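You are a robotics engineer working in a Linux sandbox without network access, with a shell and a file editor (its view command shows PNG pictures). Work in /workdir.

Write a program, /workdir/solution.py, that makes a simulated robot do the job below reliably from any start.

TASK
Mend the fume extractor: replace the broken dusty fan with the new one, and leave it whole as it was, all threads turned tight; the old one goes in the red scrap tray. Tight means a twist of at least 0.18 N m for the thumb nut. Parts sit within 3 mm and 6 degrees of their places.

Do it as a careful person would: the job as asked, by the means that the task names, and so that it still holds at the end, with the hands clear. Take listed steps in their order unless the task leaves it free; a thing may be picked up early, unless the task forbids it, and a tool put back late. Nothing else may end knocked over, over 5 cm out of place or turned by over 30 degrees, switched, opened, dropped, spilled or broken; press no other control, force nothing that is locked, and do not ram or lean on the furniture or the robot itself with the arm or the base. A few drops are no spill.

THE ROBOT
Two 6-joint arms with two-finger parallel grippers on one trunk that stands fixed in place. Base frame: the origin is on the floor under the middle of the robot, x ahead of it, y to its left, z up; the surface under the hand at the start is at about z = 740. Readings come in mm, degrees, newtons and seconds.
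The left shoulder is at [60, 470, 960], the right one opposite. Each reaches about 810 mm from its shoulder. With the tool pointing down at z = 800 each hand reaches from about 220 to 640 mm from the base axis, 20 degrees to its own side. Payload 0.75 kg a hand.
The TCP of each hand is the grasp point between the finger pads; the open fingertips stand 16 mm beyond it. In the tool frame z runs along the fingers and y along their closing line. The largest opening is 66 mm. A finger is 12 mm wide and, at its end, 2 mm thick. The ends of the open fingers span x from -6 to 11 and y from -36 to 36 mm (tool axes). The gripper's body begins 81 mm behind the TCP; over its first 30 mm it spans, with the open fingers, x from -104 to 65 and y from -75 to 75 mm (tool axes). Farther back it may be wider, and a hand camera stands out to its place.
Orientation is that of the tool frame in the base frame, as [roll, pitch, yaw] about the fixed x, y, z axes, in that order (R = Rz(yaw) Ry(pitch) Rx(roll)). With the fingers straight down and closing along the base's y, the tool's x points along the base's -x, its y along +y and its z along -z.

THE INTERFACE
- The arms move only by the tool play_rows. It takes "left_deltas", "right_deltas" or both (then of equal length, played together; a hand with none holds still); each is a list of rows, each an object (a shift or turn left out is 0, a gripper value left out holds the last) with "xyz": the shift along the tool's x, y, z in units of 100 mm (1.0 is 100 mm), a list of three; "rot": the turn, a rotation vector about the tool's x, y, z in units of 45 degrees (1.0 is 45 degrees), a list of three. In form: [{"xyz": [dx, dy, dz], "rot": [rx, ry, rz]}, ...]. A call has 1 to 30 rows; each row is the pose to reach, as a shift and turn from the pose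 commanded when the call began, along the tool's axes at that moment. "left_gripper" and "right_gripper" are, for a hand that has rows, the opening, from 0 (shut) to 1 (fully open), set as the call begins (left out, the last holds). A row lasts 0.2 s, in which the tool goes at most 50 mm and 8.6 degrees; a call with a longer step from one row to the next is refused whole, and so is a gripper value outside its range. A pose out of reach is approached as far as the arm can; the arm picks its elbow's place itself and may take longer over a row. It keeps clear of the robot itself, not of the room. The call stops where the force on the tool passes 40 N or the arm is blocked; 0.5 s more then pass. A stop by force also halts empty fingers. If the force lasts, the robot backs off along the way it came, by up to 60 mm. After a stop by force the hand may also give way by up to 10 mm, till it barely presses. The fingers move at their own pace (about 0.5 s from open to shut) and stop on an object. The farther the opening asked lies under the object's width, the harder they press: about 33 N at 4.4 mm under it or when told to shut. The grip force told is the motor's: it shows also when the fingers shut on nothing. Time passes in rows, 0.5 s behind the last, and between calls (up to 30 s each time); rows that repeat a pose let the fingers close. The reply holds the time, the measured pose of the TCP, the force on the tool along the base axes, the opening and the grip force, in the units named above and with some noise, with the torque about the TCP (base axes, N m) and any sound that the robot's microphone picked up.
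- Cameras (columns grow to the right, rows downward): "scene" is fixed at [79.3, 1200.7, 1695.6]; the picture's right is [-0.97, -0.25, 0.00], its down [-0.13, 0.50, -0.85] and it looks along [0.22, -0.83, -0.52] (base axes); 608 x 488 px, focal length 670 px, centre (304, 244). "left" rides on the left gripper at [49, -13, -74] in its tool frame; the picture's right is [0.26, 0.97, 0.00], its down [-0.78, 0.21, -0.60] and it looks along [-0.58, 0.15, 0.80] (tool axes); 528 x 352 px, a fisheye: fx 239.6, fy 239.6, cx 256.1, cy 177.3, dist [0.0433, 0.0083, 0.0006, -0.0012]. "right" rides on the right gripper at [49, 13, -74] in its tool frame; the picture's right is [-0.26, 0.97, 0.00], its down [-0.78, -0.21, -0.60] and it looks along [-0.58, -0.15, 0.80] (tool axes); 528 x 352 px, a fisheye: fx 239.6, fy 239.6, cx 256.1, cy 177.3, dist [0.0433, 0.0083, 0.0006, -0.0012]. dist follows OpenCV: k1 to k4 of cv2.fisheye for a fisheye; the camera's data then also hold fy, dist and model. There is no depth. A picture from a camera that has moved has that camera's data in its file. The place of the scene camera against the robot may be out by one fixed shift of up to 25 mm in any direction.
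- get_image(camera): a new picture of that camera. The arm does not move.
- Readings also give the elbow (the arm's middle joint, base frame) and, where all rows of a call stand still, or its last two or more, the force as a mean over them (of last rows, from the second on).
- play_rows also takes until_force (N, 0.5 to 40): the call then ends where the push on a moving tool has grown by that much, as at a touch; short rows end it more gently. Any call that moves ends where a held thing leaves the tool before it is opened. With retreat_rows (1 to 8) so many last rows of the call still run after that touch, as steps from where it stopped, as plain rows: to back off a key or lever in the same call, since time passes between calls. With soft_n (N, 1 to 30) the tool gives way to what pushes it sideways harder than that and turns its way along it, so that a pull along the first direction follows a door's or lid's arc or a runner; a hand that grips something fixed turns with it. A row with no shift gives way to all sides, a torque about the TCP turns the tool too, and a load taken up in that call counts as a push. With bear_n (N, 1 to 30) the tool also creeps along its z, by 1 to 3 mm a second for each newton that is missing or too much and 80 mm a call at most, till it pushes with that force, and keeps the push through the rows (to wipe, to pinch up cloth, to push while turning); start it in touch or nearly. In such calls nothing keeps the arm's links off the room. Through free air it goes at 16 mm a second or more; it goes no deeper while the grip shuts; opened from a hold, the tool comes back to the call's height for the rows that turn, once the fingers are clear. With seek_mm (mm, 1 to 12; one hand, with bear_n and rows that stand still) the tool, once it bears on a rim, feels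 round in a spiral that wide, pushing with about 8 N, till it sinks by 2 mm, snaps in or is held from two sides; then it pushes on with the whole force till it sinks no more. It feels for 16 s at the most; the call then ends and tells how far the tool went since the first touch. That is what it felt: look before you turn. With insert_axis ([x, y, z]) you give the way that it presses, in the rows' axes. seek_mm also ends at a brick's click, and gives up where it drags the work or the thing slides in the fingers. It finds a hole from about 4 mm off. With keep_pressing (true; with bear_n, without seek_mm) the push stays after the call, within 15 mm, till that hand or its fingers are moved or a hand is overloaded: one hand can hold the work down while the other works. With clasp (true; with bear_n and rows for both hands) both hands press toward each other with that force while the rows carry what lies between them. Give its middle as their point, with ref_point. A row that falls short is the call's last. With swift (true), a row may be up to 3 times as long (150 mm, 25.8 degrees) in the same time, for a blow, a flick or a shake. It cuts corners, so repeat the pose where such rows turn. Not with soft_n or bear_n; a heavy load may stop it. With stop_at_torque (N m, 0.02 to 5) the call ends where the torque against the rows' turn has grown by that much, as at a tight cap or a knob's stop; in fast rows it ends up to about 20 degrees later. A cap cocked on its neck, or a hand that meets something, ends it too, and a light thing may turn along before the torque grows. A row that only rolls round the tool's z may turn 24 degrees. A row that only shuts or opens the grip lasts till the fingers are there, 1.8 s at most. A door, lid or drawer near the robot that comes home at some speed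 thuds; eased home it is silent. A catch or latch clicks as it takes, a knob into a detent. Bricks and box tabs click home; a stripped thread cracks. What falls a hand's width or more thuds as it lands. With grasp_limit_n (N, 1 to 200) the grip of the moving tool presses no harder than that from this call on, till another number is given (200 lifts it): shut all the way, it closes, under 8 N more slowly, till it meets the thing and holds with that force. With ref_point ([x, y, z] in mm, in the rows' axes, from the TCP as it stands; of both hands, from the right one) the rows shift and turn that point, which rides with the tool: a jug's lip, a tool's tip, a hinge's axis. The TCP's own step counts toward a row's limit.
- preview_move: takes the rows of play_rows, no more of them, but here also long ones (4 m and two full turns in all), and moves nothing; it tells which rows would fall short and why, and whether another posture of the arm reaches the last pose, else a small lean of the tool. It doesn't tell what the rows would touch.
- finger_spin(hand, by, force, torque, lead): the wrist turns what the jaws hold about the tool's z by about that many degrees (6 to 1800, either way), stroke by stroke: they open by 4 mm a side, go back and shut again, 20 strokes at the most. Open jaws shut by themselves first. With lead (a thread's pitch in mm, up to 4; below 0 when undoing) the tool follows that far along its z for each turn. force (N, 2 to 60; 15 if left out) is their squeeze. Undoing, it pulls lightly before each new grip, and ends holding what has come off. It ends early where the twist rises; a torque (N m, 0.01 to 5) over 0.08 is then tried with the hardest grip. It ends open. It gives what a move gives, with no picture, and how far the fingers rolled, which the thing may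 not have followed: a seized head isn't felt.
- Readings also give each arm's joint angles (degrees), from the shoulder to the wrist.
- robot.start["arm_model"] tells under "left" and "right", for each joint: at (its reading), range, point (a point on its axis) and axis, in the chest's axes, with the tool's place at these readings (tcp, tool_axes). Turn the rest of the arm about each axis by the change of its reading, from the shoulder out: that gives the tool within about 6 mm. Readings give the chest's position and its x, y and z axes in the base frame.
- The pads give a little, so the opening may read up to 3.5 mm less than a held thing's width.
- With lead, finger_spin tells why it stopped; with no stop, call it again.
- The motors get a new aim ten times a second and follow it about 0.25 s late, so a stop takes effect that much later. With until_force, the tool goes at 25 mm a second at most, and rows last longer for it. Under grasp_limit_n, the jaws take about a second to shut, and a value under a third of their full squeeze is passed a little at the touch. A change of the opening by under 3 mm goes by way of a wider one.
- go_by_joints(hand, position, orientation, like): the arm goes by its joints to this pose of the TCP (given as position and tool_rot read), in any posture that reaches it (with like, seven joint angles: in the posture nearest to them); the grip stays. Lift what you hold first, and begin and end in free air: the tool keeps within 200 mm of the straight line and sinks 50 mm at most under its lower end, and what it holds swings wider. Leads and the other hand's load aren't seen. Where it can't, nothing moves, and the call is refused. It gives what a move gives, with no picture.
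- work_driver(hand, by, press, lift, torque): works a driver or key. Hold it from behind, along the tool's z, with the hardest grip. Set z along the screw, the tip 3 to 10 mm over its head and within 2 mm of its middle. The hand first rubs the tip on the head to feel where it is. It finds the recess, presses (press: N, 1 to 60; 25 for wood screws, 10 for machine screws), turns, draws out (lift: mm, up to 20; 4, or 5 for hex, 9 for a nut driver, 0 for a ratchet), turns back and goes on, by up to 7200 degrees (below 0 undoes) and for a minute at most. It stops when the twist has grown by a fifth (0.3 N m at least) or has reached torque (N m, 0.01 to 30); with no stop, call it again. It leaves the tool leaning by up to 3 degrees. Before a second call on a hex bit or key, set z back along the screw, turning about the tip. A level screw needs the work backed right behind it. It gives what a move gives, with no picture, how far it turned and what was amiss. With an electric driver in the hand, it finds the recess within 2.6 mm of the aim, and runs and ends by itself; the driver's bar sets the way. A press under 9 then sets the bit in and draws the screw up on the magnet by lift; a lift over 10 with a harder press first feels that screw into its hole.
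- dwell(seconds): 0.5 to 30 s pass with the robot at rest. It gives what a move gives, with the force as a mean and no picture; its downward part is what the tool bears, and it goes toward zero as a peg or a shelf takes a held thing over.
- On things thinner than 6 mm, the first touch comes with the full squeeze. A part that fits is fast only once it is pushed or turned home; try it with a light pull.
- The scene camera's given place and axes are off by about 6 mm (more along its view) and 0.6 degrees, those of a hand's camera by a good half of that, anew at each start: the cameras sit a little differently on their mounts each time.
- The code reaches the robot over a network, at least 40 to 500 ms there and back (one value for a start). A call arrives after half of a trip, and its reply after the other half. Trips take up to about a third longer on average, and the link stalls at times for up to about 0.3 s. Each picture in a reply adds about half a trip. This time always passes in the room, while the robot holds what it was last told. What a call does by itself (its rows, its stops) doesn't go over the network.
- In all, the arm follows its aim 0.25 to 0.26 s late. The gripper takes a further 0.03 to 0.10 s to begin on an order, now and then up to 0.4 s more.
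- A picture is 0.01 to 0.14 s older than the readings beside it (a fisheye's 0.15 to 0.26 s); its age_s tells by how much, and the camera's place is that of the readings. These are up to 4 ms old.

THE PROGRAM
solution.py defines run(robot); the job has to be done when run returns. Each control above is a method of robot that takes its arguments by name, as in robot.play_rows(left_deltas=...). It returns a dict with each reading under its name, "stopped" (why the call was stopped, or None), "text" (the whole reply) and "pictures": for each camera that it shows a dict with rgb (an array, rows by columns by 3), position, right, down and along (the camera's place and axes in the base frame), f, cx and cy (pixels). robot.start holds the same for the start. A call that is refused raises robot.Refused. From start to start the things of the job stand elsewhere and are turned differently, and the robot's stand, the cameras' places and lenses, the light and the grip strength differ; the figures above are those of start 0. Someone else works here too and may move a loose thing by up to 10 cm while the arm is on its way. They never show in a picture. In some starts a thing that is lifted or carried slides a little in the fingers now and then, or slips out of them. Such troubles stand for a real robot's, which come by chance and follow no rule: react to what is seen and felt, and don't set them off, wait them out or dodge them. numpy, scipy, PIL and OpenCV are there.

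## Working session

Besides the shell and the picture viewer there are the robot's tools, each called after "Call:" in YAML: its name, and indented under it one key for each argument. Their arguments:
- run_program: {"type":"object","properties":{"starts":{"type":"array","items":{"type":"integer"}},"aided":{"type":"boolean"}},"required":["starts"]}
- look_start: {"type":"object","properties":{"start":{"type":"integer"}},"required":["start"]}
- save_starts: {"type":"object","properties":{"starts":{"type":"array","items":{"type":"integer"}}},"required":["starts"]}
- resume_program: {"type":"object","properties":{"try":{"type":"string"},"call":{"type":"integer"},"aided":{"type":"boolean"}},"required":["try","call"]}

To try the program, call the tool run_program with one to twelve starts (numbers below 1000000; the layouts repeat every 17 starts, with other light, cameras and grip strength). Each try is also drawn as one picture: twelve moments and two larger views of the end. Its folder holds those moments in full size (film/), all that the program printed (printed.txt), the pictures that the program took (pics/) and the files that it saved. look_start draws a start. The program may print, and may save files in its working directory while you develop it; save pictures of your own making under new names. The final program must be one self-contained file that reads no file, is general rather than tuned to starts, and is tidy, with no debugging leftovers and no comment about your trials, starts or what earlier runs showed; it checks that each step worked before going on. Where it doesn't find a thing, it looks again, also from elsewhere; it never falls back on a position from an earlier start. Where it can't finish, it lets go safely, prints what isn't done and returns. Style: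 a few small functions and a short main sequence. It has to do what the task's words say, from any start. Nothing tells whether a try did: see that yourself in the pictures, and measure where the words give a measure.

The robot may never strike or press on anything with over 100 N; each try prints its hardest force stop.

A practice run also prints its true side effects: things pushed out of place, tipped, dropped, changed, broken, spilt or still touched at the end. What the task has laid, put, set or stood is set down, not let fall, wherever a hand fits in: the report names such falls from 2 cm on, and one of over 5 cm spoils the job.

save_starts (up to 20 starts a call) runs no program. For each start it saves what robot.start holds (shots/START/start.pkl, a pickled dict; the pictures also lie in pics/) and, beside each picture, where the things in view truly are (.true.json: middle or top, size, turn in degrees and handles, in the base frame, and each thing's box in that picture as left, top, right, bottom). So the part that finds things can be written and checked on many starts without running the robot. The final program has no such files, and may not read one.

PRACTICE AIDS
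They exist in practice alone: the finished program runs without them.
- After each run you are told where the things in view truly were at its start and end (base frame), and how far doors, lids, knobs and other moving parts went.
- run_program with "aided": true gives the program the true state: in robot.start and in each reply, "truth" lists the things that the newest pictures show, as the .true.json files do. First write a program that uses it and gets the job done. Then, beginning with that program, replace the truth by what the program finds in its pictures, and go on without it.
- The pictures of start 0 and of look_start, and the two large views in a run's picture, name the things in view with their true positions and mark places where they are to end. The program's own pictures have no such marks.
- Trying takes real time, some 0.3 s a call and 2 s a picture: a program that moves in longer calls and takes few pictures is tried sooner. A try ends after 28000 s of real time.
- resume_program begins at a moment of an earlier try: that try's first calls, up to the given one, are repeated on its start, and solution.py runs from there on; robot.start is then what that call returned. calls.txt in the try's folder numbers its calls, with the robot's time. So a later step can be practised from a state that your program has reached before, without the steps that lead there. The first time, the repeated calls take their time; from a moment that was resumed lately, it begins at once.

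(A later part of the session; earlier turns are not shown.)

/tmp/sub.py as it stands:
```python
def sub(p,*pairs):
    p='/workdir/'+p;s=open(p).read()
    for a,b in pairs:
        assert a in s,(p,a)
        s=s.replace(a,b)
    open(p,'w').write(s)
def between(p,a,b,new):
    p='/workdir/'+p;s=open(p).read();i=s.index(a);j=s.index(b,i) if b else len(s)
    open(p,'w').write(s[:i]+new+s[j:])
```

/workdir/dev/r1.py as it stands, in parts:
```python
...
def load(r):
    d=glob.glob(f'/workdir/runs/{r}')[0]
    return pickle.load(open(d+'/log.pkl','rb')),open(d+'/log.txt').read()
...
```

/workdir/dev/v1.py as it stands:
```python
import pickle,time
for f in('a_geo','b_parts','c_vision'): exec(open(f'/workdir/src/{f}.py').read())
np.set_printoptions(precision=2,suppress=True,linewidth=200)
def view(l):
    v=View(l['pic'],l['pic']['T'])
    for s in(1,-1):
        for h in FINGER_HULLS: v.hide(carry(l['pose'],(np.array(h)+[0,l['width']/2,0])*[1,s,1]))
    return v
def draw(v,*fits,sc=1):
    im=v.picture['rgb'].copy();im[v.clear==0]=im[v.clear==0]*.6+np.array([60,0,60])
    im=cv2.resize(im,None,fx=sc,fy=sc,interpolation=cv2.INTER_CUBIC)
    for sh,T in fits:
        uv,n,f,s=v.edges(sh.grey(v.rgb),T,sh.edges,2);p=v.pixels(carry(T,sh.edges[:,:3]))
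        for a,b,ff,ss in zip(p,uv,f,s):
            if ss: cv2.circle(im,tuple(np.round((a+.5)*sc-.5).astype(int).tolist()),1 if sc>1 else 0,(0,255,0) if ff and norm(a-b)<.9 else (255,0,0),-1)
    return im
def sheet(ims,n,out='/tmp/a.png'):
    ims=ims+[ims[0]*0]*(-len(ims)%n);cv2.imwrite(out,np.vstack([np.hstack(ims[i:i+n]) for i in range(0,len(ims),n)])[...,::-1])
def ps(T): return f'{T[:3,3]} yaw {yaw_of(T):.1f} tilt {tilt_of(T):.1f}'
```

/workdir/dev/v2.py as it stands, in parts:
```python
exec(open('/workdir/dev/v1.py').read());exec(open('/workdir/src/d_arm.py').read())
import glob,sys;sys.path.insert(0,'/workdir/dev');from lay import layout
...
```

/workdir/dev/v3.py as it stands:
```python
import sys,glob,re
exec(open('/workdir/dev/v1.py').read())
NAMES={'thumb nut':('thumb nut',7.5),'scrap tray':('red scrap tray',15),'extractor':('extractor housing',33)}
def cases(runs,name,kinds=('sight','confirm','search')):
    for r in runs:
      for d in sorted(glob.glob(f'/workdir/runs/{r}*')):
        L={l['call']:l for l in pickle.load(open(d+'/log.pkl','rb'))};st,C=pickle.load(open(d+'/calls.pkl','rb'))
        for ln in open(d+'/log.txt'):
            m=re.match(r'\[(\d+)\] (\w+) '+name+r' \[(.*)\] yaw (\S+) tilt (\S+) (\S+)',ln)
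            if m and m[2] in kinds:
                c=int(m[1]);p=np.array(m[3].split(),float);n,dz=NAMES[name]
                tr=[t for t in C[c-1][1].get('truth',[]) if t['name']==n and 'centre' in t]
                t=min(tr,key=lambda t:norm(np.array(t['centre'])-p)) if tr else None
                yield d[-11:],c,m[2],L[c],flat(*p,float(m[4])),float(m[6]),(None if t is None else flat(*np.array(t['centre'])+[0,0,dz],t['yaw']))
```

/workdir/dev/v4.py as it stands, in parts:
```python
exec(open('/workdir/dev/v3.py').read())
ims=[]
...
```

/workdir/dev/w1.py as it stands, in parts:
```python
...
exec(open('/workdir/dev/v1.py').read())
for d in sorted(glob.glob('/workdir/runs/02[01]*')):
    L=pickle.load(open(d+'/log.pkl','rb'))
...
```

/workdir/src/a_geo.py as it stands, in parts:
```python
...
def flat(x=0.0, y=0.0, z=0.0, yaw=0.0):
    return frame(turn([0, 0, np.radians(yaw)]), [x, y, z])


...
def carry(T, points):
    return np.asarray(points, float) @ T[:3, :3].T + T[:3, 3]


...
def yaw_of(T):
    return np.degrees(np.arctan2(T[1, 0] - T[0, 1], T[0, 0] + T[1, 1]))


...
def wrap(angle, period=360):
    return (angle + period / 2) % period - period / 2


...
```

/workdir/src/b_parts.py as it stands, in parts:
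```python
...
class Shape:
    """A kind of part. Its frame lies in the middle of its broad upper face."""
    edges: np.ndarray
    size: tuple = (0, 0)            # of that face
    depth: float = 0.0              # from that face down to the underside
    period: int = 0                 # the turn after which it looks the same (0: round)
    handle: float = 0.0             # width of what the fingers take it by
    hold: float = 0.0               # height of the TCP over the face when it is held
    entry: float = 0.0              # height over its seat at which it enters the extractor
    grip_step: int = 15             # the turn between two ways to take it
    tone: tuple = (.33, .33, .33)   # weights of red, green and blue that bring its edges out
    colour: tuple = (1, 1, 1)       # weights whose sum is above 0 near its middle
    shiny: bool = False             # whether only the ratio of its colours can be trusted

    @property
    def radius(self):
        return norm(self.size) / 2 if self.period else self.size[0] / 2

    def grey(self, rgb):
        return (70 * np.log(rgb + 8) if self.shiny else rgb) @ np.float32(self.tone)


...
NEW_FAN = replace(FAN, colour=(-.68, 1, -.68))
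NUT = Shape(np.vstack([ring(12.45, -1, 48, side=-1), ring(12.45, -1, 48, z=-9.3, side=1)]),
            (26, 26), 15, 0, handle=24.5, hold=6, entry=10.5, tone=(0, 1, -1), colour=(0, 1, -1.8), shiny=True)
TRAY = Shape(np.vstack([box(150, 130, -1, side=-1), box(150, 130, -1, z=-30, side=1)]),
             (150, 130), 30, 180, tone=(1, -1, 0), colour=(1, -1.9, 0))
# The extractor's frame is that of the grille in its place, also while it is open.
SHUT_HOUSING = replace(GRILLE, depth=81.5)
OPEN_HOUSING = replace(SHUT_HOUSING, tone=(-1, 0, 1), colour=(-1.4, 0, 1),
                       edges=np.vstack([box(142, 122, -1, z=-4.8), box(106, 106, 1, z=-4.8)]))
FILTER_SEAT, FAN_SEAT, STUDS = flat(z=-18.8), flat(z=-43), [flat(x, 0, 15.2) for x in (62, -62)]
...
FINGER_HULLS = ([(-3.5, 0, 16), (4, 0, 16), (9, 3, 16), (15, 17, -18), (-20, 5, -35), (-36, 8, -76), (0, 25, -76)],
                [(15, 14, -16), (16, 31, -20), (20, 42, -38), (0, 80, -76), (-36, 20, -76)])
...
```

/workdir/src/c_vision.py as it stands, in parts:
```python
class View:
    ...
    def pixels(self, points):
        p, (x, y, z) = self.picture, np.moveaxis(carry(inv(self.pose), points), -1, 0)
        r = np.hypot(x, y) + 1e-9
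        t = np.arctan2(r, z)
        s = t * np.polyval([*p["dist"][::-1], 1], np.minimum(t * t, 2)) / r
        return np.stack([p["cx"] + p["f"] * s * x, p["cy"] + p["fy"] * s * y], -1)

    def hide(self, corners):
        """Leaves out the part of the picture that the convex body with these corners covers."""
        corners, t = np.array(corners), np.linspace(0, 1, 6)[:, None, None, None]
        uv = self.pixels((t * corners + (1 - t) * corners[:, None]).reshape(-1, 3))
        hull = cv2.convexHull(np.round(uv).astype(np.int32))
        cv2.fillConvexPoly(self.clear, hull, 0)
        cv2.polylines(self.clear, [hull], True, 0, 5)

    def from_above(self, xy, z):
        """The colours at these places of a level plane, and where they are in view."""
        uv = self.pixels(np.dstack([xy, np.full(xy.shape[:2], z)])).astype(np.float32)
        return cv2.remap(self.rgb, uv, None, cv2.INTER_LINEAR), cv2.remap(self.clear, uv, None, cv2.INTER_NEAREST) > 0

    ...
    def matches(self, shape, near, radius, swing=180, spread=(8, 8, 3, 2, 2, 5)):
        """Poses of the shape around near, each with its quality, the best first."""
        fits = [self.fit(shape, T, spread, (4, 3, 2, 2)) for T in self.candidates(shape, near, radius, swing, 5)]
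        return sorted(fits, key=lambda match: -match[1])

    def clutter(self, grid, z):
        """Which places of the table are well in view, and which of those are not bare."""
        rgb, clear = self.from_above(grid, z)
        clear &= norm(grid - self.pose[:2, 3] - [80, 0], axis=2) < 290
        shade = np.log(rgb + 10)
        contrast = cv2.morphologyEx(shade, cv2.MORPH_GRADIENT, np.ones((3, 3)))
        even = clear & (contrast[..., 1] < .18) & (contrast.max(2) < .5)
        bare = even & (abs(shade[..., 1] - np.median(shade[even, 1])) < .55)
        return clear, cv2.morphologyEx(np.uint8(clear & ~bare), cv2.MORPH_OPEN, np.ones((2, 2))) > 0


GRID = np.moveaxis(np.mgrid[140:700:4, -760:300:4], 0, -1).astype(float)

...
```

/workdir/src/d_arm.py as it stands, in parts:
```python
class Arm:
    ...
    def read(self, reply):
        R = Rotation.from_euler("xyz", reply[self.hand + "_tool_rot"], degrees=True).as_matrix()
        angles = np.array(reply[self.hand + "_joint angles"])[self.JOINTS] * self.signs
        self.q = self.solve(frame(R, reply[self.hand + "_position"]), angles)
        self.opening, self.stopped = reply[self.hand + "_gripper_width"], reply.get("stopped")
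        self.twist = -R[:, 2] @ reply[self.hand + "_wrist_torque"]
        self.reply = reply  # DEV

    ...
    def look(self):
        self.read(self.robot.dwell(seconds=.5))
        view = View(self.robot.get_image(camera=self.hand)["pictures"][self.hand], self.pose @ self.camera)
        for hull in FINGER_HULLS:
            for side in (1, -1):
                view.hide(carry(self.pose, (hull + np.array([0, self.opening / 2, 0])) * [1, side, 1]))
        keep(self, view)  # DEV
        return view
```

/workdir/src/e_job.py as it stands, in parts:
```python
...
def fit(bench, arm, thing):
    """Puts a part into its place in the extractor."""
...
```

View /tmp/a.png

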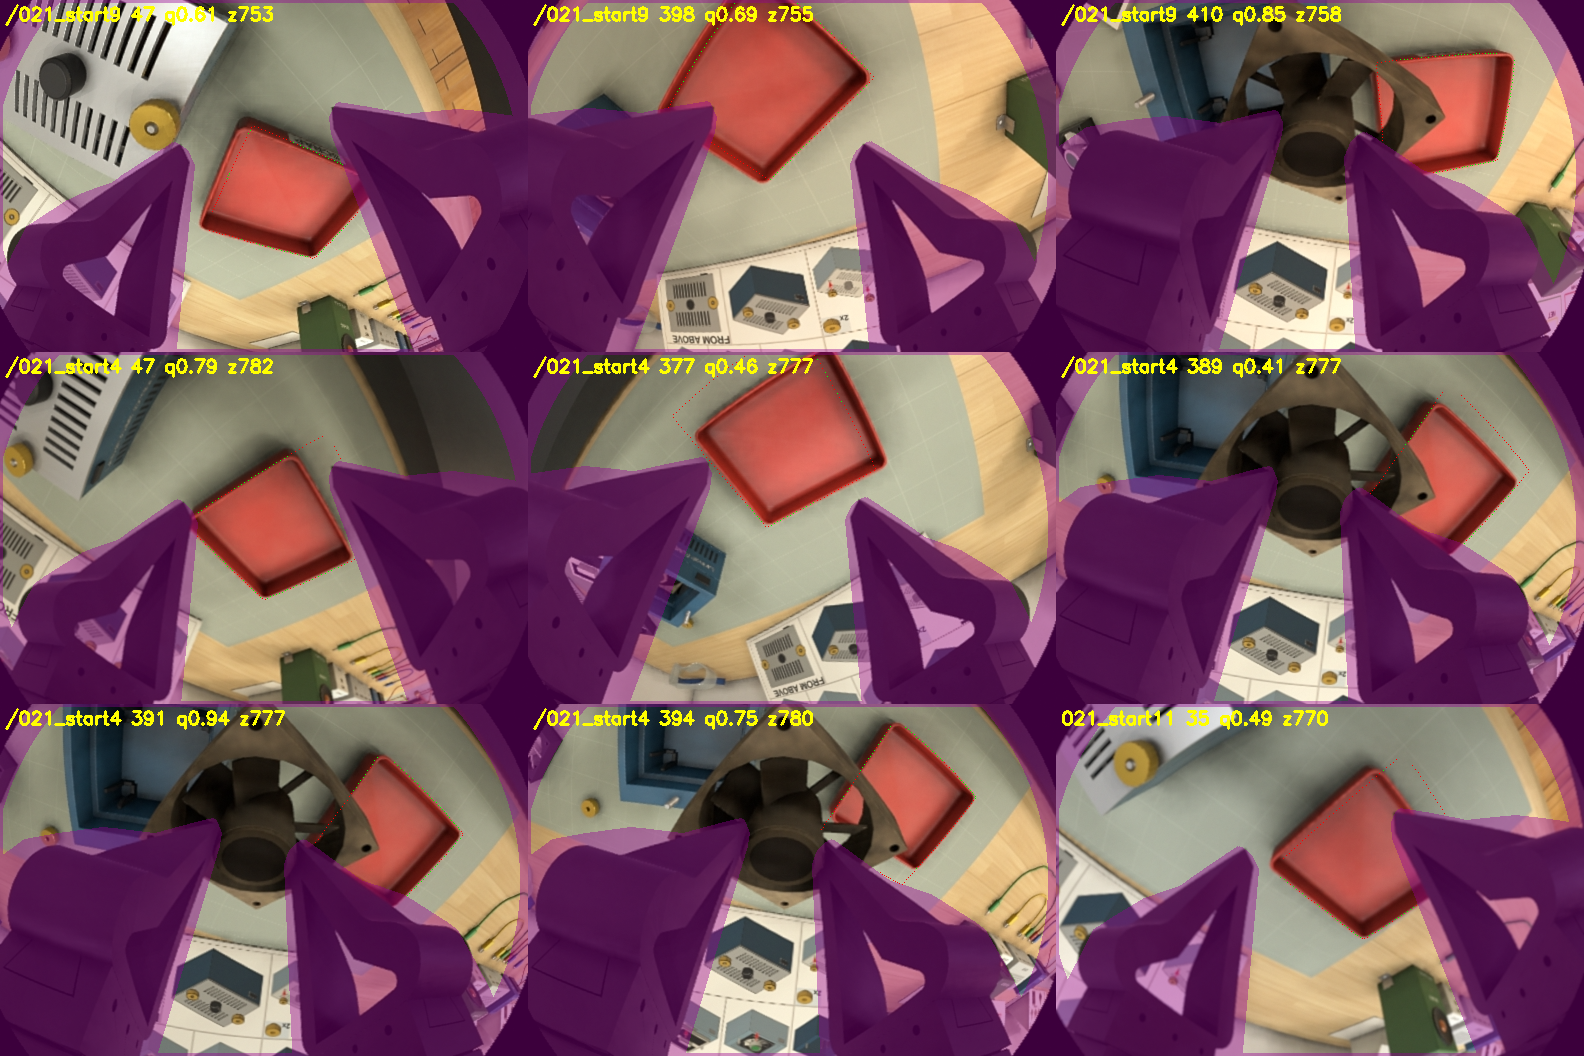

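```bash
cd /workdir; for d in runs/02[01]*; do grep -B1 "\] tight " $d/log.txt | grep -v "^--" | paste - - | sed 's/\[[0-9]*\]//g' | cut -c1-170; done; cat > dev/v5.py <<'E'
exec(open('/workdir/dev/v3.py').read())
for d in sorted(glob.glob('/workdir/runs/02[01]*')):
    L={l['call']:l for l in pickle.load(open(d+'/log.pkl','rb'))};H=None;step='';est=[]
    for ln in open(d+'/log.txt'):
        if 'STEP' in ln: step=ln;H=None;est=[]
        if 'fit thumb' not in step: continue
        c=int(ln[1:ln.index(']')])
        m=re.match(r'\[(\d+)\] sight (extractor|thumb nut) \[(.*)\] yaw (\S+) tilt (\S+) (\S+)',ln)
        if m:
            T=flat(*np.array(m[3].split(),float),float(m[4]))
            if m[2]=='extractor' and H is None: H=T
            if m[2]=='thumb nut': N=T
        if ' held ' in ln and not est:
            v=view(L[c]);F,q=v.fit(SHUT_HOUSING,H,(4,4,2,1,1,2),(4,3,2));est=[F,q]
        if 'placed' in ln:
            e=lambda F:min(((inv(F@s)@N)[:3,3]-[0,0,6] for s in STUDS),key=norm)
            print(d[-11:],e(H),e(est[0]),round(est[1],2))
E
python3 dev/v5.py
```

```text
 firm 0.05 [0.   0.   0.24 0.05 0.08 0.08 0.18 0.31 0.36 0.4 ]	 tight -0.08 0.49
 firm 0.02 [0.   0.   0.43 0.3  0.45]	 tight -0.10 0.46
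 firm 0.04 [0.   0.   0.29 0.36 0.46]	 tight -0.07 0.35
 firm 0.04 [0.   0.   0.25 0.17 0.18 0.12 0.19 0.31 0.32 0.43]	 tight -0.09 -1.10
 firm 0 [0.   0.   0.33 0.13 0.48 0.56]	 tight -0.10 0.30
 firm 0.03 [0.   0.   0.13 0.12 0.21 0.25 0.29 0.36]	 tight -0.15 0.50
 firm 0 [0.   0.   0.08 0.12 0.26 0.41 0.38]	 tight -0.15 -0.45
 firm 0.06 [0.   0.   0.   0.17 0.08 0.19 0.26 0.29 0.31]	 tight -0.10 2.17
 firm 0.03 [0.   0.   0.29 0.39 0.4 ]	 tight -0.08 0.12
 firm 0.01 [0.   0.   0.38 0.26 0.26]	 tight -0.09 0.21
 firm 0 [0.   0.   0.16 0.09 0.16 0.33 0.44]	 tight -0.15 -0.47
 firm 0.01 [0.   0.   0.42 0.27 0.43]	 tight -0.09 -0.31
 firm 0.04 [0.   0.   0.37 0.4 ]	 tight -0.12 -0.31
 firm 0 [0.   0.   0.31 0.22 0.17 0.1  0.05 0.21 0.38 0.49]	 tight -0.12 0.44
 firm 0.02 [0.   0.   0.28 0.25 0.21 0.17 0.02 0.14 0.26 0.43 0.38]	 tight -0.10 -0.45
 firm 0 [0.   0.   0.27 0.2  0.15 0.   0.14 0.25 0.39 0.45]	 tight -0.08 -0.48
 firm 0.04 [0.   0.   0.42 0.38]	 tight -0.11 0.09
 firm 0 [0.   0.   0.4  0.45]	 tight -0.12 -0.17
 firm 0.00 [ 0.    0.   -0.01  0.11  0.22  0.42  0.47]	 tight -0.09 0.15
 firm 0 [0.   0.   0.34 0.39]	 tight -0.09 1.40
 firm 0.01 [0.   0.   0.3  0.33 0.44]	 tight -0.12 0.57
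 firm 0.01 [0.   0.   0.23 0.17 0.08 0.07 0.2  0.31 0.33 0.44]	 tight -0.08 2.24
/020_start1 [ 0.14 -0.08 -0.46] [ 0.25 -0.16 -0.95] 0.87
/020_start1 [-0.87 -0.17  0.58] [-0.67  0.17  0.82] 0.87
020_start14 [ 0.44  1.29 -0.49] [ 0.24  0.78 -0.34] 0.74
020_start14 [-0.48 -0.64 -1.76] [-0.4  -0.01 -2.27] 0.77
/020_start2 [ 1.15 -0.68 -0.51] [ 1.22 -1.   -0.52] 0.83
/020_start2 [ 0.41 -0.81  0.11] [ 0.44 -0.83  0.05] 0.84
/020_start3 [ 0.02 -0.68 -0.02] [-0.5  -0.33  0.39] 0.85
/020_start3 [-1.59  0.26  1.01] [-0.64  0.27  1.55] 0.85
021_start10 [ 0.58 -0.28  0.34] [ 0.83 -0.42  0.87] 0.88Traceback (most recent call last):
  File "/workdir/dev/v5.py", line 14, in <module>
    v=view(L[c]);F,q=v.fit(SHUT_HOUSING,H,(4,4,2,1,1,2),(4,3,2));est=[F,q]
           ~^^^
KeyError: 657
```

```bash
cd /workdir; cp -r src /tmp/src_021; cat > /tmp/e.py <<'E'
exec(open('/tmp/sub.py').read())
sub('src/c_vision.py',
('''    def from_above(self, xy, z):''','''    def hide_fingers(self, tool, opening):
        """Leaves out the fingers, and uses their grey to take the light's colour out of the picture."""
        before = self.clear.copy()
        for hull in FINGER_HULLS:
            for side in (1, -1):
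                self.hide(carry(tool, (hull + np.array([0, opening / 2, 0])) * [1, side, 1]))
        tint = np.median(self.rgb[before > self.clear], axis=0)
        self.rgb *= tint[1] / tint

    def from_above(self, xy, z):'''),
('''        return clear, cv2.morphologyEx(np.uint8(clear & ~bare), cv2.MORPH_OPEN, np.ones((2, 2))) > 0
''','''        rough = cv2.morphologyEx(np.uint8(clear & ~bare), cv2.MORPH_OPEN, np.ones((2, 2)))
        _, patches, stats, _ = cv2.connectedComponentsWithStats(rough)
        return clear, (rough > 0) & (stats[patches, cv2.CC_STAT_AREA] > 12)
'''),
('-760:300:4','-900:300:4'))
sub('src/d_arm.py',
('''        for hull in FINGER_HULLS:
            for side in (1, -1):
                view.hide(carry(self.pose, (hull + np.array([0, self.opening / 2, 0])) * [1, side, 1]))
''','''        view.hide_fingers(self.pose, self.opening)
'''))
sub('dev/v1.py',('''    for s in(1,-1):
        for h in FINGER_HULLS: v.hide(carry(l['pose'],(np.array(h)+[0,l['width']/2,0])*[1,s,1]))
''','''    v.hide_fingers(l['pose'],l['width'])
'''))
E
python3 /tmp/e.py; cat > dev/w2.py <<'E'
exec(open('/workdir/dev/v3.py').read())
# colours of parts after balance
P={'thumb nut':[(8,0,0),(-8,0,0),(0,8,0),(0,-8,0)],'scrap tray':[(20,0,-26),(-20,0,-26),(0,20,-26)],'new fan':[(6,0,12),(-6,0,12),(0,6,12),(0,-6,12)],'old fan':[(6,0,12),(-6,0,12),(0,6,12),(0,-6,12)],'extractor':[(62,30,-4.8),(-62,30,-4.8),(62,-30,-4.8),(-62,-30,-4.8)]}
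for d in sorted(glob.glob('/workdir/runs/02[01]*')):
    L={l['call']:l for l in pickle.load(open(d+'/log.pkl','rb'))};R={k:[] for k in P};opn=False;bg=[]
    for ln in open(d+'/log.txt'):
        if 'STEP lift_out filter' in ln: opn=True
        if 'STEP fit thumb' in ln: opn=False
        m=re.match(r'\[(\d+)\] (?:sight|confirm) ([a-z ]+) \[(.*)\] yaw (\S+) tilt (\S+) (\S+)',ln)
        if m and m[2] in P and float(m[6])>.5 and (m[2]!='extractor' or opn) and len(R[m[2]])<12:
            v=view(L[int(m[1])]);uv=v.pixels(carry(flat(*np.array(m[3].split(),float),float(m[4])),P[m[2]])).round().astype(int)
            c=[v.rgb[y,x] for x,y in uv if 0<=x<528 and 0<=y<352 and v.clear[y,x]]
            if c: R[m[2]].append(np.median(c,0))
            bg.append(np.median(v.rgb[v.clear>0],0))
    R['bg']=bg
    f=lambda a:(lambda a:f'G{np.median(a[:,1]):4.0f} r{(a[:,0]/a[:,1]).min():.2f}-{(a[:,0]/a[:,1]).max():.2f} b{(a[:,2]/a[:,1]).min():.2f}-{(a[:,2]/a[:,1]).max():.2f}')(np.array(a)) if a else ' '*27
    print(d[-7:],' | '.join(f(a) for a in R.values()))
print(list(R))
E
python3 dev/w2.py
```

```text
_start1 G  91 r1.15-1.22 b0.40-0.46 | G  86 r1.98-2.06 b1.03-1.12 | G 140 r0.47-0.51 b0.63-0.65 | G  50 r1.00-1.11 b1.00-1.05 | G 113 r0.65-0.76 b1.29-1.42 | G 131 r0.85-1.07 b0.89-1.17
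start14 G  83 r1.15-1.22 b0.41-0.47 | G  78 r1.97-2.37 b0.98-1.08 | G 125 r0.48-0.49 b0.62-0.65 | G  47 r1.03-1.09 b0.94-1.03 | G 104 r0.66-0.78 b1.26-1.35 | G 131 r0.80-1.03 b0.91-1.08
_start2 G  70 r1.11-1.21 b0.37-0.51 | G  71 r1.88-2.08 b1.00-1.06 | G 110 r0.47-0.50 b0.57-0.66 | G  46 r1.01-1.07 b0.98-1.02 | G  82 r0.68-0.94 b1.14-1.35 | G 113 r0.81-1.27 b0.82-1.20
_start3 G  85 r1.13-1.22 b0.40-0.49 | G  84 r2.03-2.53 b0.96-1.06 | G 129 r0.49-0.51 b0.63-0.63 | G  56 r1.02-1.10 b0.96-0.99 | G  95 r0.69-0.96 b1.06-1.37 | G 124 r0.79-1.08 b0.82-1.11
start10 G  87 r1.15-1.25 b0.40-0.46 | G  76 r2.09-2.42 b0.99-1.06 | G 126 r0.48-0.50 b0.62-0.63 | G  50 r1.03-1.11 b0.99-1.03 | G 107 r0.66-0.74 b1.31-1.34 | G 132 r0.81-1.34 b0.88-1.24
start11 G  86 r1.16-1.22 b0.39-0.51 | G  85 r2.05-2.29 b1.01-1.08 | G 130 r0.50-0.52 b0.60-0.66 | G  43 r1.01-1.10 b0.98-1.02 | G 124 r0.66-0.78 b1.25-1.34 | G 126 r0.80-1.29 b0.88-1.18
start12 G  79 r1.17-1.24 b0.40-0.46 | G  87 r2.07-2.32 b0.99-1.07 | G 114 r0.48-0.50 b0.61-0.64 | G  46 r1.03-1.08 b0.99-1.04 | G  96 r0.70-0.78 b1.28-1.34 | G 119 r0.79-1.28 b0.88-1.15
start13 G  75 r1.14-1.24 b0.39-0.48 | G  79 r2.01-2.01 b1.05-1.05 | G 121 r0.49-0.49 b0.64-0.64 | G  54 r1.09-1.10 b0.98-0.99 | G  99 r0.67-0.68 b1.36-1.36 | G 116 r0.91-1.03 b0.90-1.11
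start15 G  95 r1.15-1.21 b0.42-0.50 | G 105 r2.11-2.11 b1.04-1.04 | G 177 r0.51-0.51 b0.65-0.65 |                             |                             | G 157 r0.94-1.03 b0.94-1.00
start16 G  91 r1.19-1.23 b0.41-0.45 | G  99 r1.92-1.92 b1.05-1.05 | G 140 r0.48-0.48 b0.62-0.62 |                             |                             | G 152 r0.93-1.10 b0.90-1.00
_start4 G  84 r1.14-1.21 b0.39-0.47 | G  92 r1.95-2.10 b0.97-1.06 | G 130 r0.47-0.51 b0.61-0.65 | G  42 r1.08-1.11 b0.91-0.97 | G 103 r0.64-0.72 b1.29-1.35 | G 121 r0.77-1.20 b0.84-1.16
_start5 G  86 r1.16-1.22 b0.40-0.48 | G  87 r1.88-2.26 b0.95-1.07 | G 143 r0.49-0.49 b0.61-0.63 | G  52 r1.00-1.09 b0.95-1.02 | G 106 r0.70-0.79 b1.22-1.36 | G 129 r0.82-1.29 b0.88-1.14
_start6 G  77 r1.09-1.21 b0.39-0.50 | G  70 r1.95-2.02 b1.01-1.09 | G  91 r0.46-0.50 b0.57-0.66 | G  48 r0.98-1.08 b0.98-1.05 | G  89 r0.68-0.76 b1.26-1.35 | G  99 r0.77-1.13 b0.83-1.08
_start7 G  78 r1.13-1.23 b0.39-0.46 | G  67 r2.07-2.18 b0.99-1.08 | G 121 r0.49-0.50 b0.59-0.66 | G  41 r0.98-1.09 b0.94-1.01 | G 102 r0.66-0.87 b0.98-1.35 | G 118 r0.79-1.19 b0.89-1.21
_start8 G  75 r1.16-1.22 b0.38-0.47 | G  75 r2.05-2.06 b0.98-1.07 | G 121 r0.48-0.51 b0.60-0.64 | G  52 r0.98-1.08 b0.99-1.03 | G  97 r0.73-0.81 b1.27-1.38 | G 108 r0.83-1.23 b0.83-1.13
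_start9 G  95 r1.13-1.25 b0.40-0.49 | G  92 r1.16-2.17 b0.94-1.09 | G 144 r0.49-0.49 b0.64-0.64 | G  61 r1.03-1.09 b0.92-1.03 | G 130 r0.79-0.79 b1.25-1.29 | G 138 r0.73-1.41 b0.81-1.11
['thumb nut', 'scrap tray', 'new fan', 'old fan', 'extractor', 'bg']
```

```bash
cd /workdir; cat > /tmp/e.py <<'E'
exec(open('/tmp/sub.py').read())
sub('src/b_parts.py',
('''    shiny: bool = False             # whether only the ratio of its colours can be trusted
''','''    shiny: bool = False             # whether only the ratio of its colours can be trusted
    spread: tuple = (15, 15, 10, 5, 5, 5)   # how far a first guess at its pose may be corrected
'''),
('''tone=(0, 1, -1), colour=(0, 1, -1.8), shiny=True)''','''tone=(0, 1, -1), colour=(0, 1, -1.6), shiny=True,
            spread=(15, 15, 1, 1, 1, 5))'''),
('colour=(1, -1.9, 0))','colour=(1, -1.6, 0), spread=(15, 15, .02, .02, .02, 5))'),
('colour=(-1.4, 0, 1)','colour=(-1.35, 0, 1)'))
E
python3 /tmp/e.py; cat > dev/v6.py <<'E'
exec(open('/workdir/dev/v3.py').read())
shape={'nut':NUT,'tray':TRAY,'fan':NEW_FAN}[sys.argv[1]];name={'nut':'thumb nut','tray':'red scrap tray','fan':'new fan'}[sys.argv[1]]
good=[];bad=[];ims=[]
for d in sorted(glob.glob('/workdir/runs/021*')):
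    L=pickle.load(open(d+'/log.pkl','rb'));st,C=pickle.load(open(d+'/calls.pkl','rb'))
    for l in [l for l in L if l['pose'][2,3]>1020 and l['call']>24][::int(sys.argv[2])]:
        v=view(l);mid=(l['pose']@flat(-70))[:2,3]
        tr=[t for t in C[l['call']-1][1].get('truth',[]) if t['name']==name and 'centre' in t]
        for T,q in v.matches(shape,flat(*mid,740+shape.depth),330,spread=shape.spread)[:3 if shape is NUT else 1]:
            if q<.42: continue
            e=min([(norm(np.array(t['centre'][:2])-T[:2,3]),wrap(yaw_of(T)-t['yaw'],180)) for t in tr],default=(999,0))
            (good if e[0]<25 else bad).append((d[-7:],l['call'],round(q,2),T[:3,3].round(),round(e[0]),round(e[1])))
            if e[0]>25 and q>.55: ims.append(draw(v,(shape,T)))
print(len(good),np.percentile([g[2] for g in good],[0,10,50,90]),'z',np.percentile([g[3][2] for g in good],[0,10,50,90,100]))
if shape is TRAY: print([(g[2],g[5]) for g in good])
for b in sorted(bad,key=lambda b:-b[2])[:25]: print(b)
print(len(bad))
if ims: sheet(ims[:9],3)
E
time python3 dev/v6.py tray 3; time python3 dev/v6.py nut 2
```

```text
11 [0.48 0.56 0.62 0.7 ] z [770. 770. 770. 770. 770.]
[(np.float64(0.63), 0), (np.float64(0.48), 89), (np.float64(0.62), -1), (np.float64(0.56), 89), (np.float64(0.66), -1), (np.float64(0.62), 0), (np.float64(0.7), 0), (np.float64(0.72), -1), (np.float64(0.62), 0), (np.float64(0.64), 1), (np.float64(0.62), 1)]
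('start12', 298, np.float64(0.81), array([396.,  93., 770.]), 999, 0)
('start11', 268, np.float64(0.8), array([412.,  96., 770.]), 999, 0)
('start13', 26, np.float64(0.75), array([468.,  67., 770.]), 999, 0)
('_start5', 118, np.float64(0.58), array([374.,  95., 770.]), 999, 0)
('start13', 318, np.float64(0.56), array([454.,  43., 770.]), 999, 0)
('_start5', 306, np.float64(0.56), array([363.,  92., 770.]), 999, 0)
('start10', 319, np.float64(0.51), array([435.,  65., 770.]), 999, 0)
('_start5', 232, np.float64(0.51), array([369.,  74., 770.]), 999, 0)
('start10', 136, np.float64(0.49), array([434.,  65., 770.]), 999, 0)
('start11', 279, np.float64(0.48), array([425.,  62., 770.]), 999, 0)
('start13', 230, np.float64(0.48), array([454.,  44., 770.]), 999, 0)
('_start7', 294, np.float64(0.48), array([350., -43., 770.]), 86, -37)
('start10', 29, np.float64(0.47), array([434.,  64., 770.]), 999, 0)
('start11', 26, np.float64(0.46), array([424.,  62., 770.]), 999, 0)
('start11', 120, np.float64(0.46), array([425.,  62., 770.]), 999, 0)
15
213 [0.44 0.5  0.79 0.9 ] z [754. 755. 755. 755. 756.]
('_start8', 114, np.float64(0.85), array([ 668., -252.,  755.]), 325, 70)
('start15', 35, np.float64(0.83), array([ 750., -141.,  755.]), 306, 79)
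('_start8', 226, np.float64(0.83), array([ 668., -253.,  755.]), 374, 63)
('start15', 26, np.float64(0.81), array([ 416., -428.,  755.]), 151, 79)
('_start8', 264, np.float64(0.81), array([ 666., -253.,  755.]), 145, 84)
('_start8', 26, np.float64(0.79), array([ 667., -252.,  755.]), 323, 69)
('_start8', 114, np.float64(0.79), array([ 668., -252.,  755.]), 324, 70)
('_start8', 226, np.float64(0.79), array([ 668., -253.,  755.]), 374, 63)
('_start8', 226, np.float64(0.79), array([ 668., -255.,  755.]), 374, 62)
('start10', 41, np.float64(0.77), array([ 822., -146.,  755.]), 342, -50)
('start15', 125, np.float64(0.77), array([ 683., -371.,  755.]), 230, 81)
('_start8', 26, np.float64(0.77), array([ 655., -133.,  755.]), 349, 69)
('_start8', 26, np.float64(0.77), array([ 656., -133.,  755.]), 349, 69)
('_start6', 663, np.float64(0.75), array([ 626., -176.,  755.]), 244, -61)
('_start8', 114, np.float64(0.75), array([ 668., -251.,  755.]), 324, 70)
('start15', 26, np.float64(0.73), array([ 683., -372.,  755.]), 231, 79)
('_start6', 536, np.float64(0.73), array([ 625., -175.,  755.]), 243, -61)
('start15', 332, np.float64(0.71), array([ 683., -370.,  755.]), 189, -58)
('_start8', 300, np.float64(0.71), array([ 668., -254.,  755.]), 147, 84)
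('_start7', 170, np.float64(0.68), array([ 388., -435.,  755.]), 229, -73)
('_start6', 663, np.float64(0.65), array([ 626., -176.,  755.]), 244, -61)
('start10', 139, np.float64(0.62), array([ 727., -383.,  755.]), 385, -50)
('start16', 122, np.float64(0.62), array([ 409., -272.,  755.]), 65, 43)
('start10', 139, np.float64(0.6), array([ 730., -379.,  755.]), 384, -50)
('start10', 41, np.float64(0.58), array([ 730., -380.,  755.]), 381, -50)
141
real	3m43.927s
user	3m42.756s
sys	0m1.196s

real	0m18.170s
user	0m16.845s
sys	0m1.344s
```

View /tmp/a.png

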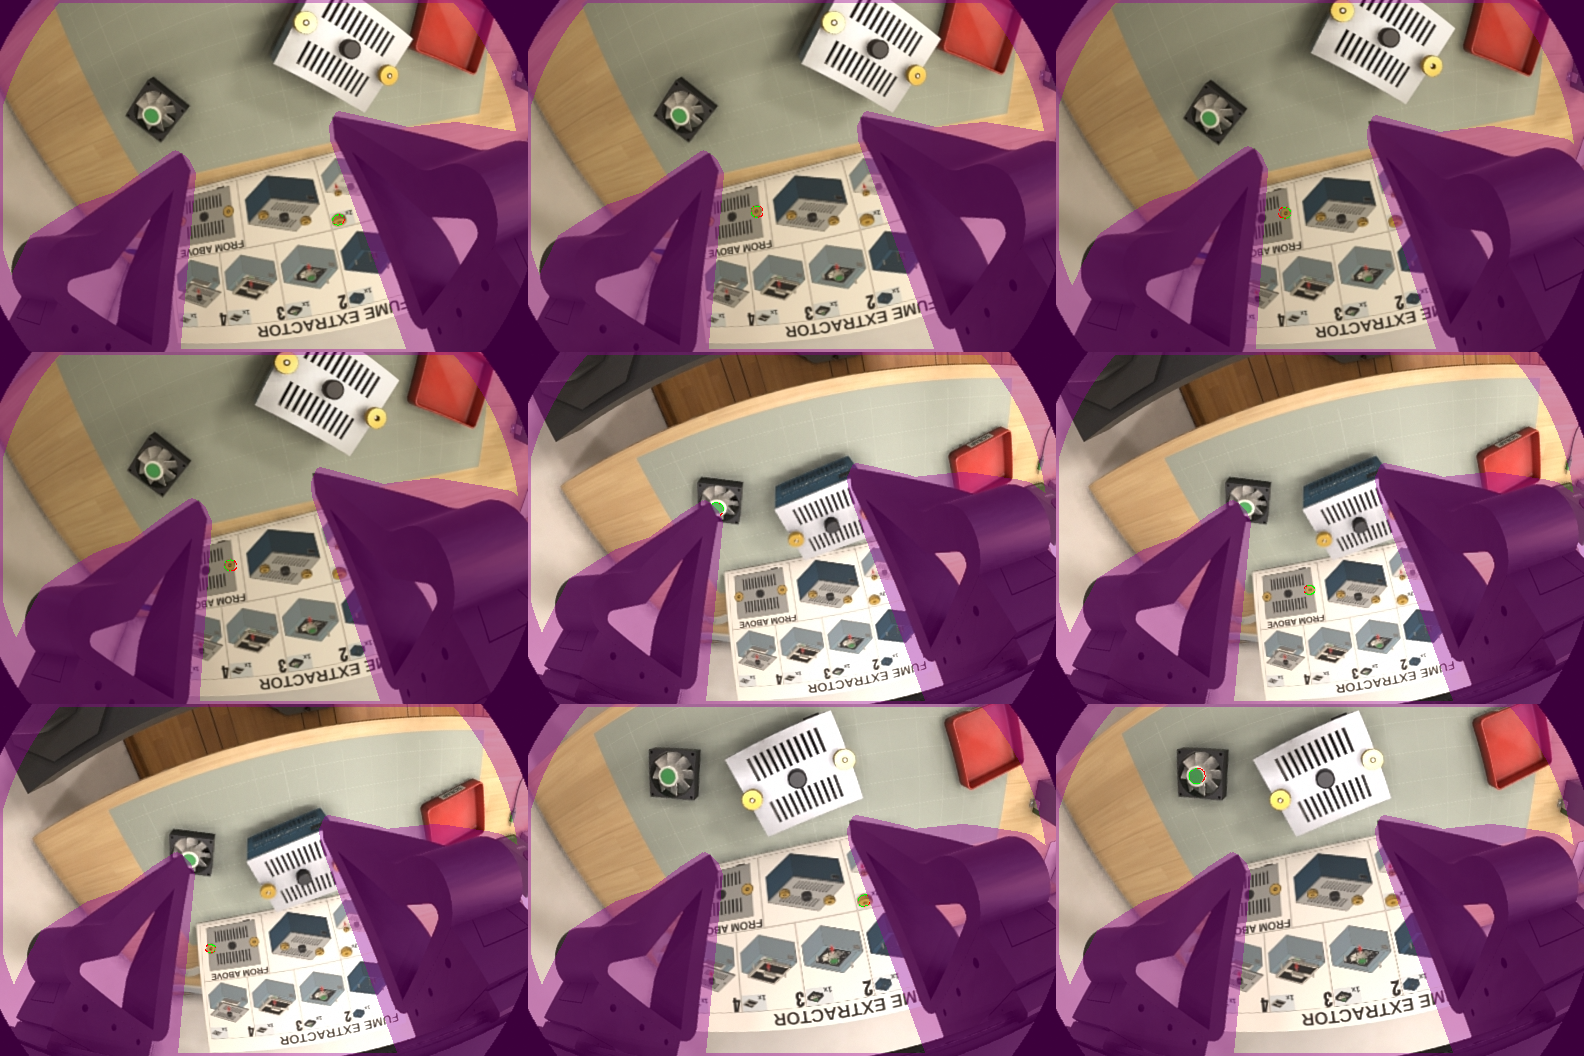

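```bash
cd /workdir; diff -r /tmp/src_021 src
```

```text
diff -r /tmp/src_021/b_parts.py src/b_parts.py
39a40
>     spread: tuple = (15, 15, 10, 5, 5, 5)   # how far a first guess at its pose may be corrected
58c59,60
<             (26, 26), 15, 0, handle=24.5, hold=6, entry=10.5, tone=(0, 1, -1), colour=(0, 1, -1.8), shiny=True)
---
>             (26, 26), 15, 0, handle=24.5, hold=6, entry=10.5, tone=(0, 1, -1), colour=(0, 1, -1.6), shiny=True,
>             spread=(15, 15, 1, 1, 1, 5))
60c62
<              (150, 130), 30, 180, tone=(1, -1, 0), colour=(1, -1.9, 0))
---
>              (150, 130), 30, 180, tone=(1, -1, 0), colour=(1, -1.6, 0), spread=(15, 15, .02, .02, .02, 5))
63c65
< OPEN_HOUSING = replace(SHUT_HOUSING, tone=(-1, 0, 1), colour=(-1.4, 0, 1),
---
> OPEN_HOUSING = replace(SHUT_HOUSING, tone=(-1, 0, 1), colour=(-1.35, 0, 1),
diff -r /tmp/src_021/c_vision.py src/c_vision.py
26a27,35
>     def hide_fingers(self, tool, opening):
>         """Leaves out the fingers, and uses their grey to take the light's colour out of the picture."""
>         before = self.clear.copy()
>         for hull in FINGER_HULLS:
>             for side in (1, -1):
>                 self.hide(carry(tool, (hull + np.array([0, opening / 2, 0])) * [1, side, 1]))
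>         tint = np.median(self.rgb[before > self.clear], axis=0)
>         self.rgb *= tint[1] / tint
> 
115c124,126
<         return clear, cv2.morphologyEx(np.uint8(clear & ~bare), cv2.MORPH_OPEN, np.ones((2, 2))) > 0
---
>         rough = cv2.morphologyEx(np.uint8(clear & ~bare), cv2.MORPH_OPEN, np.ones((2, 2)))
>         _, patches, stats, _ = cv2.connectedComponentsWithStats(rough)
>         return clear, (rough > 0) & (stats[patches, cv2.CC_STAT_AREA] > 12)
118c129
< GRID = np.moveaxis(np.mgrid[140:700:4, -760:300:4], 0, -1).astype(float)
---
> GRID = np.moveaxis(np.mgrid[140:700:4, -900:300:4], 0, -1).astype(float)
diff -r /tmp/src_021/d_arm.py src/d_arm.py
175,177c175
<         for hull in FINGER_HULLS:
<             for side in (1, -1):
<                 view.hide(carry(self.pose, (hull + np.array([0, self.opening / 2, 0])) * [1, side, 1]))
---
>         view.hide_fingers(self.pose, self.opening)
```

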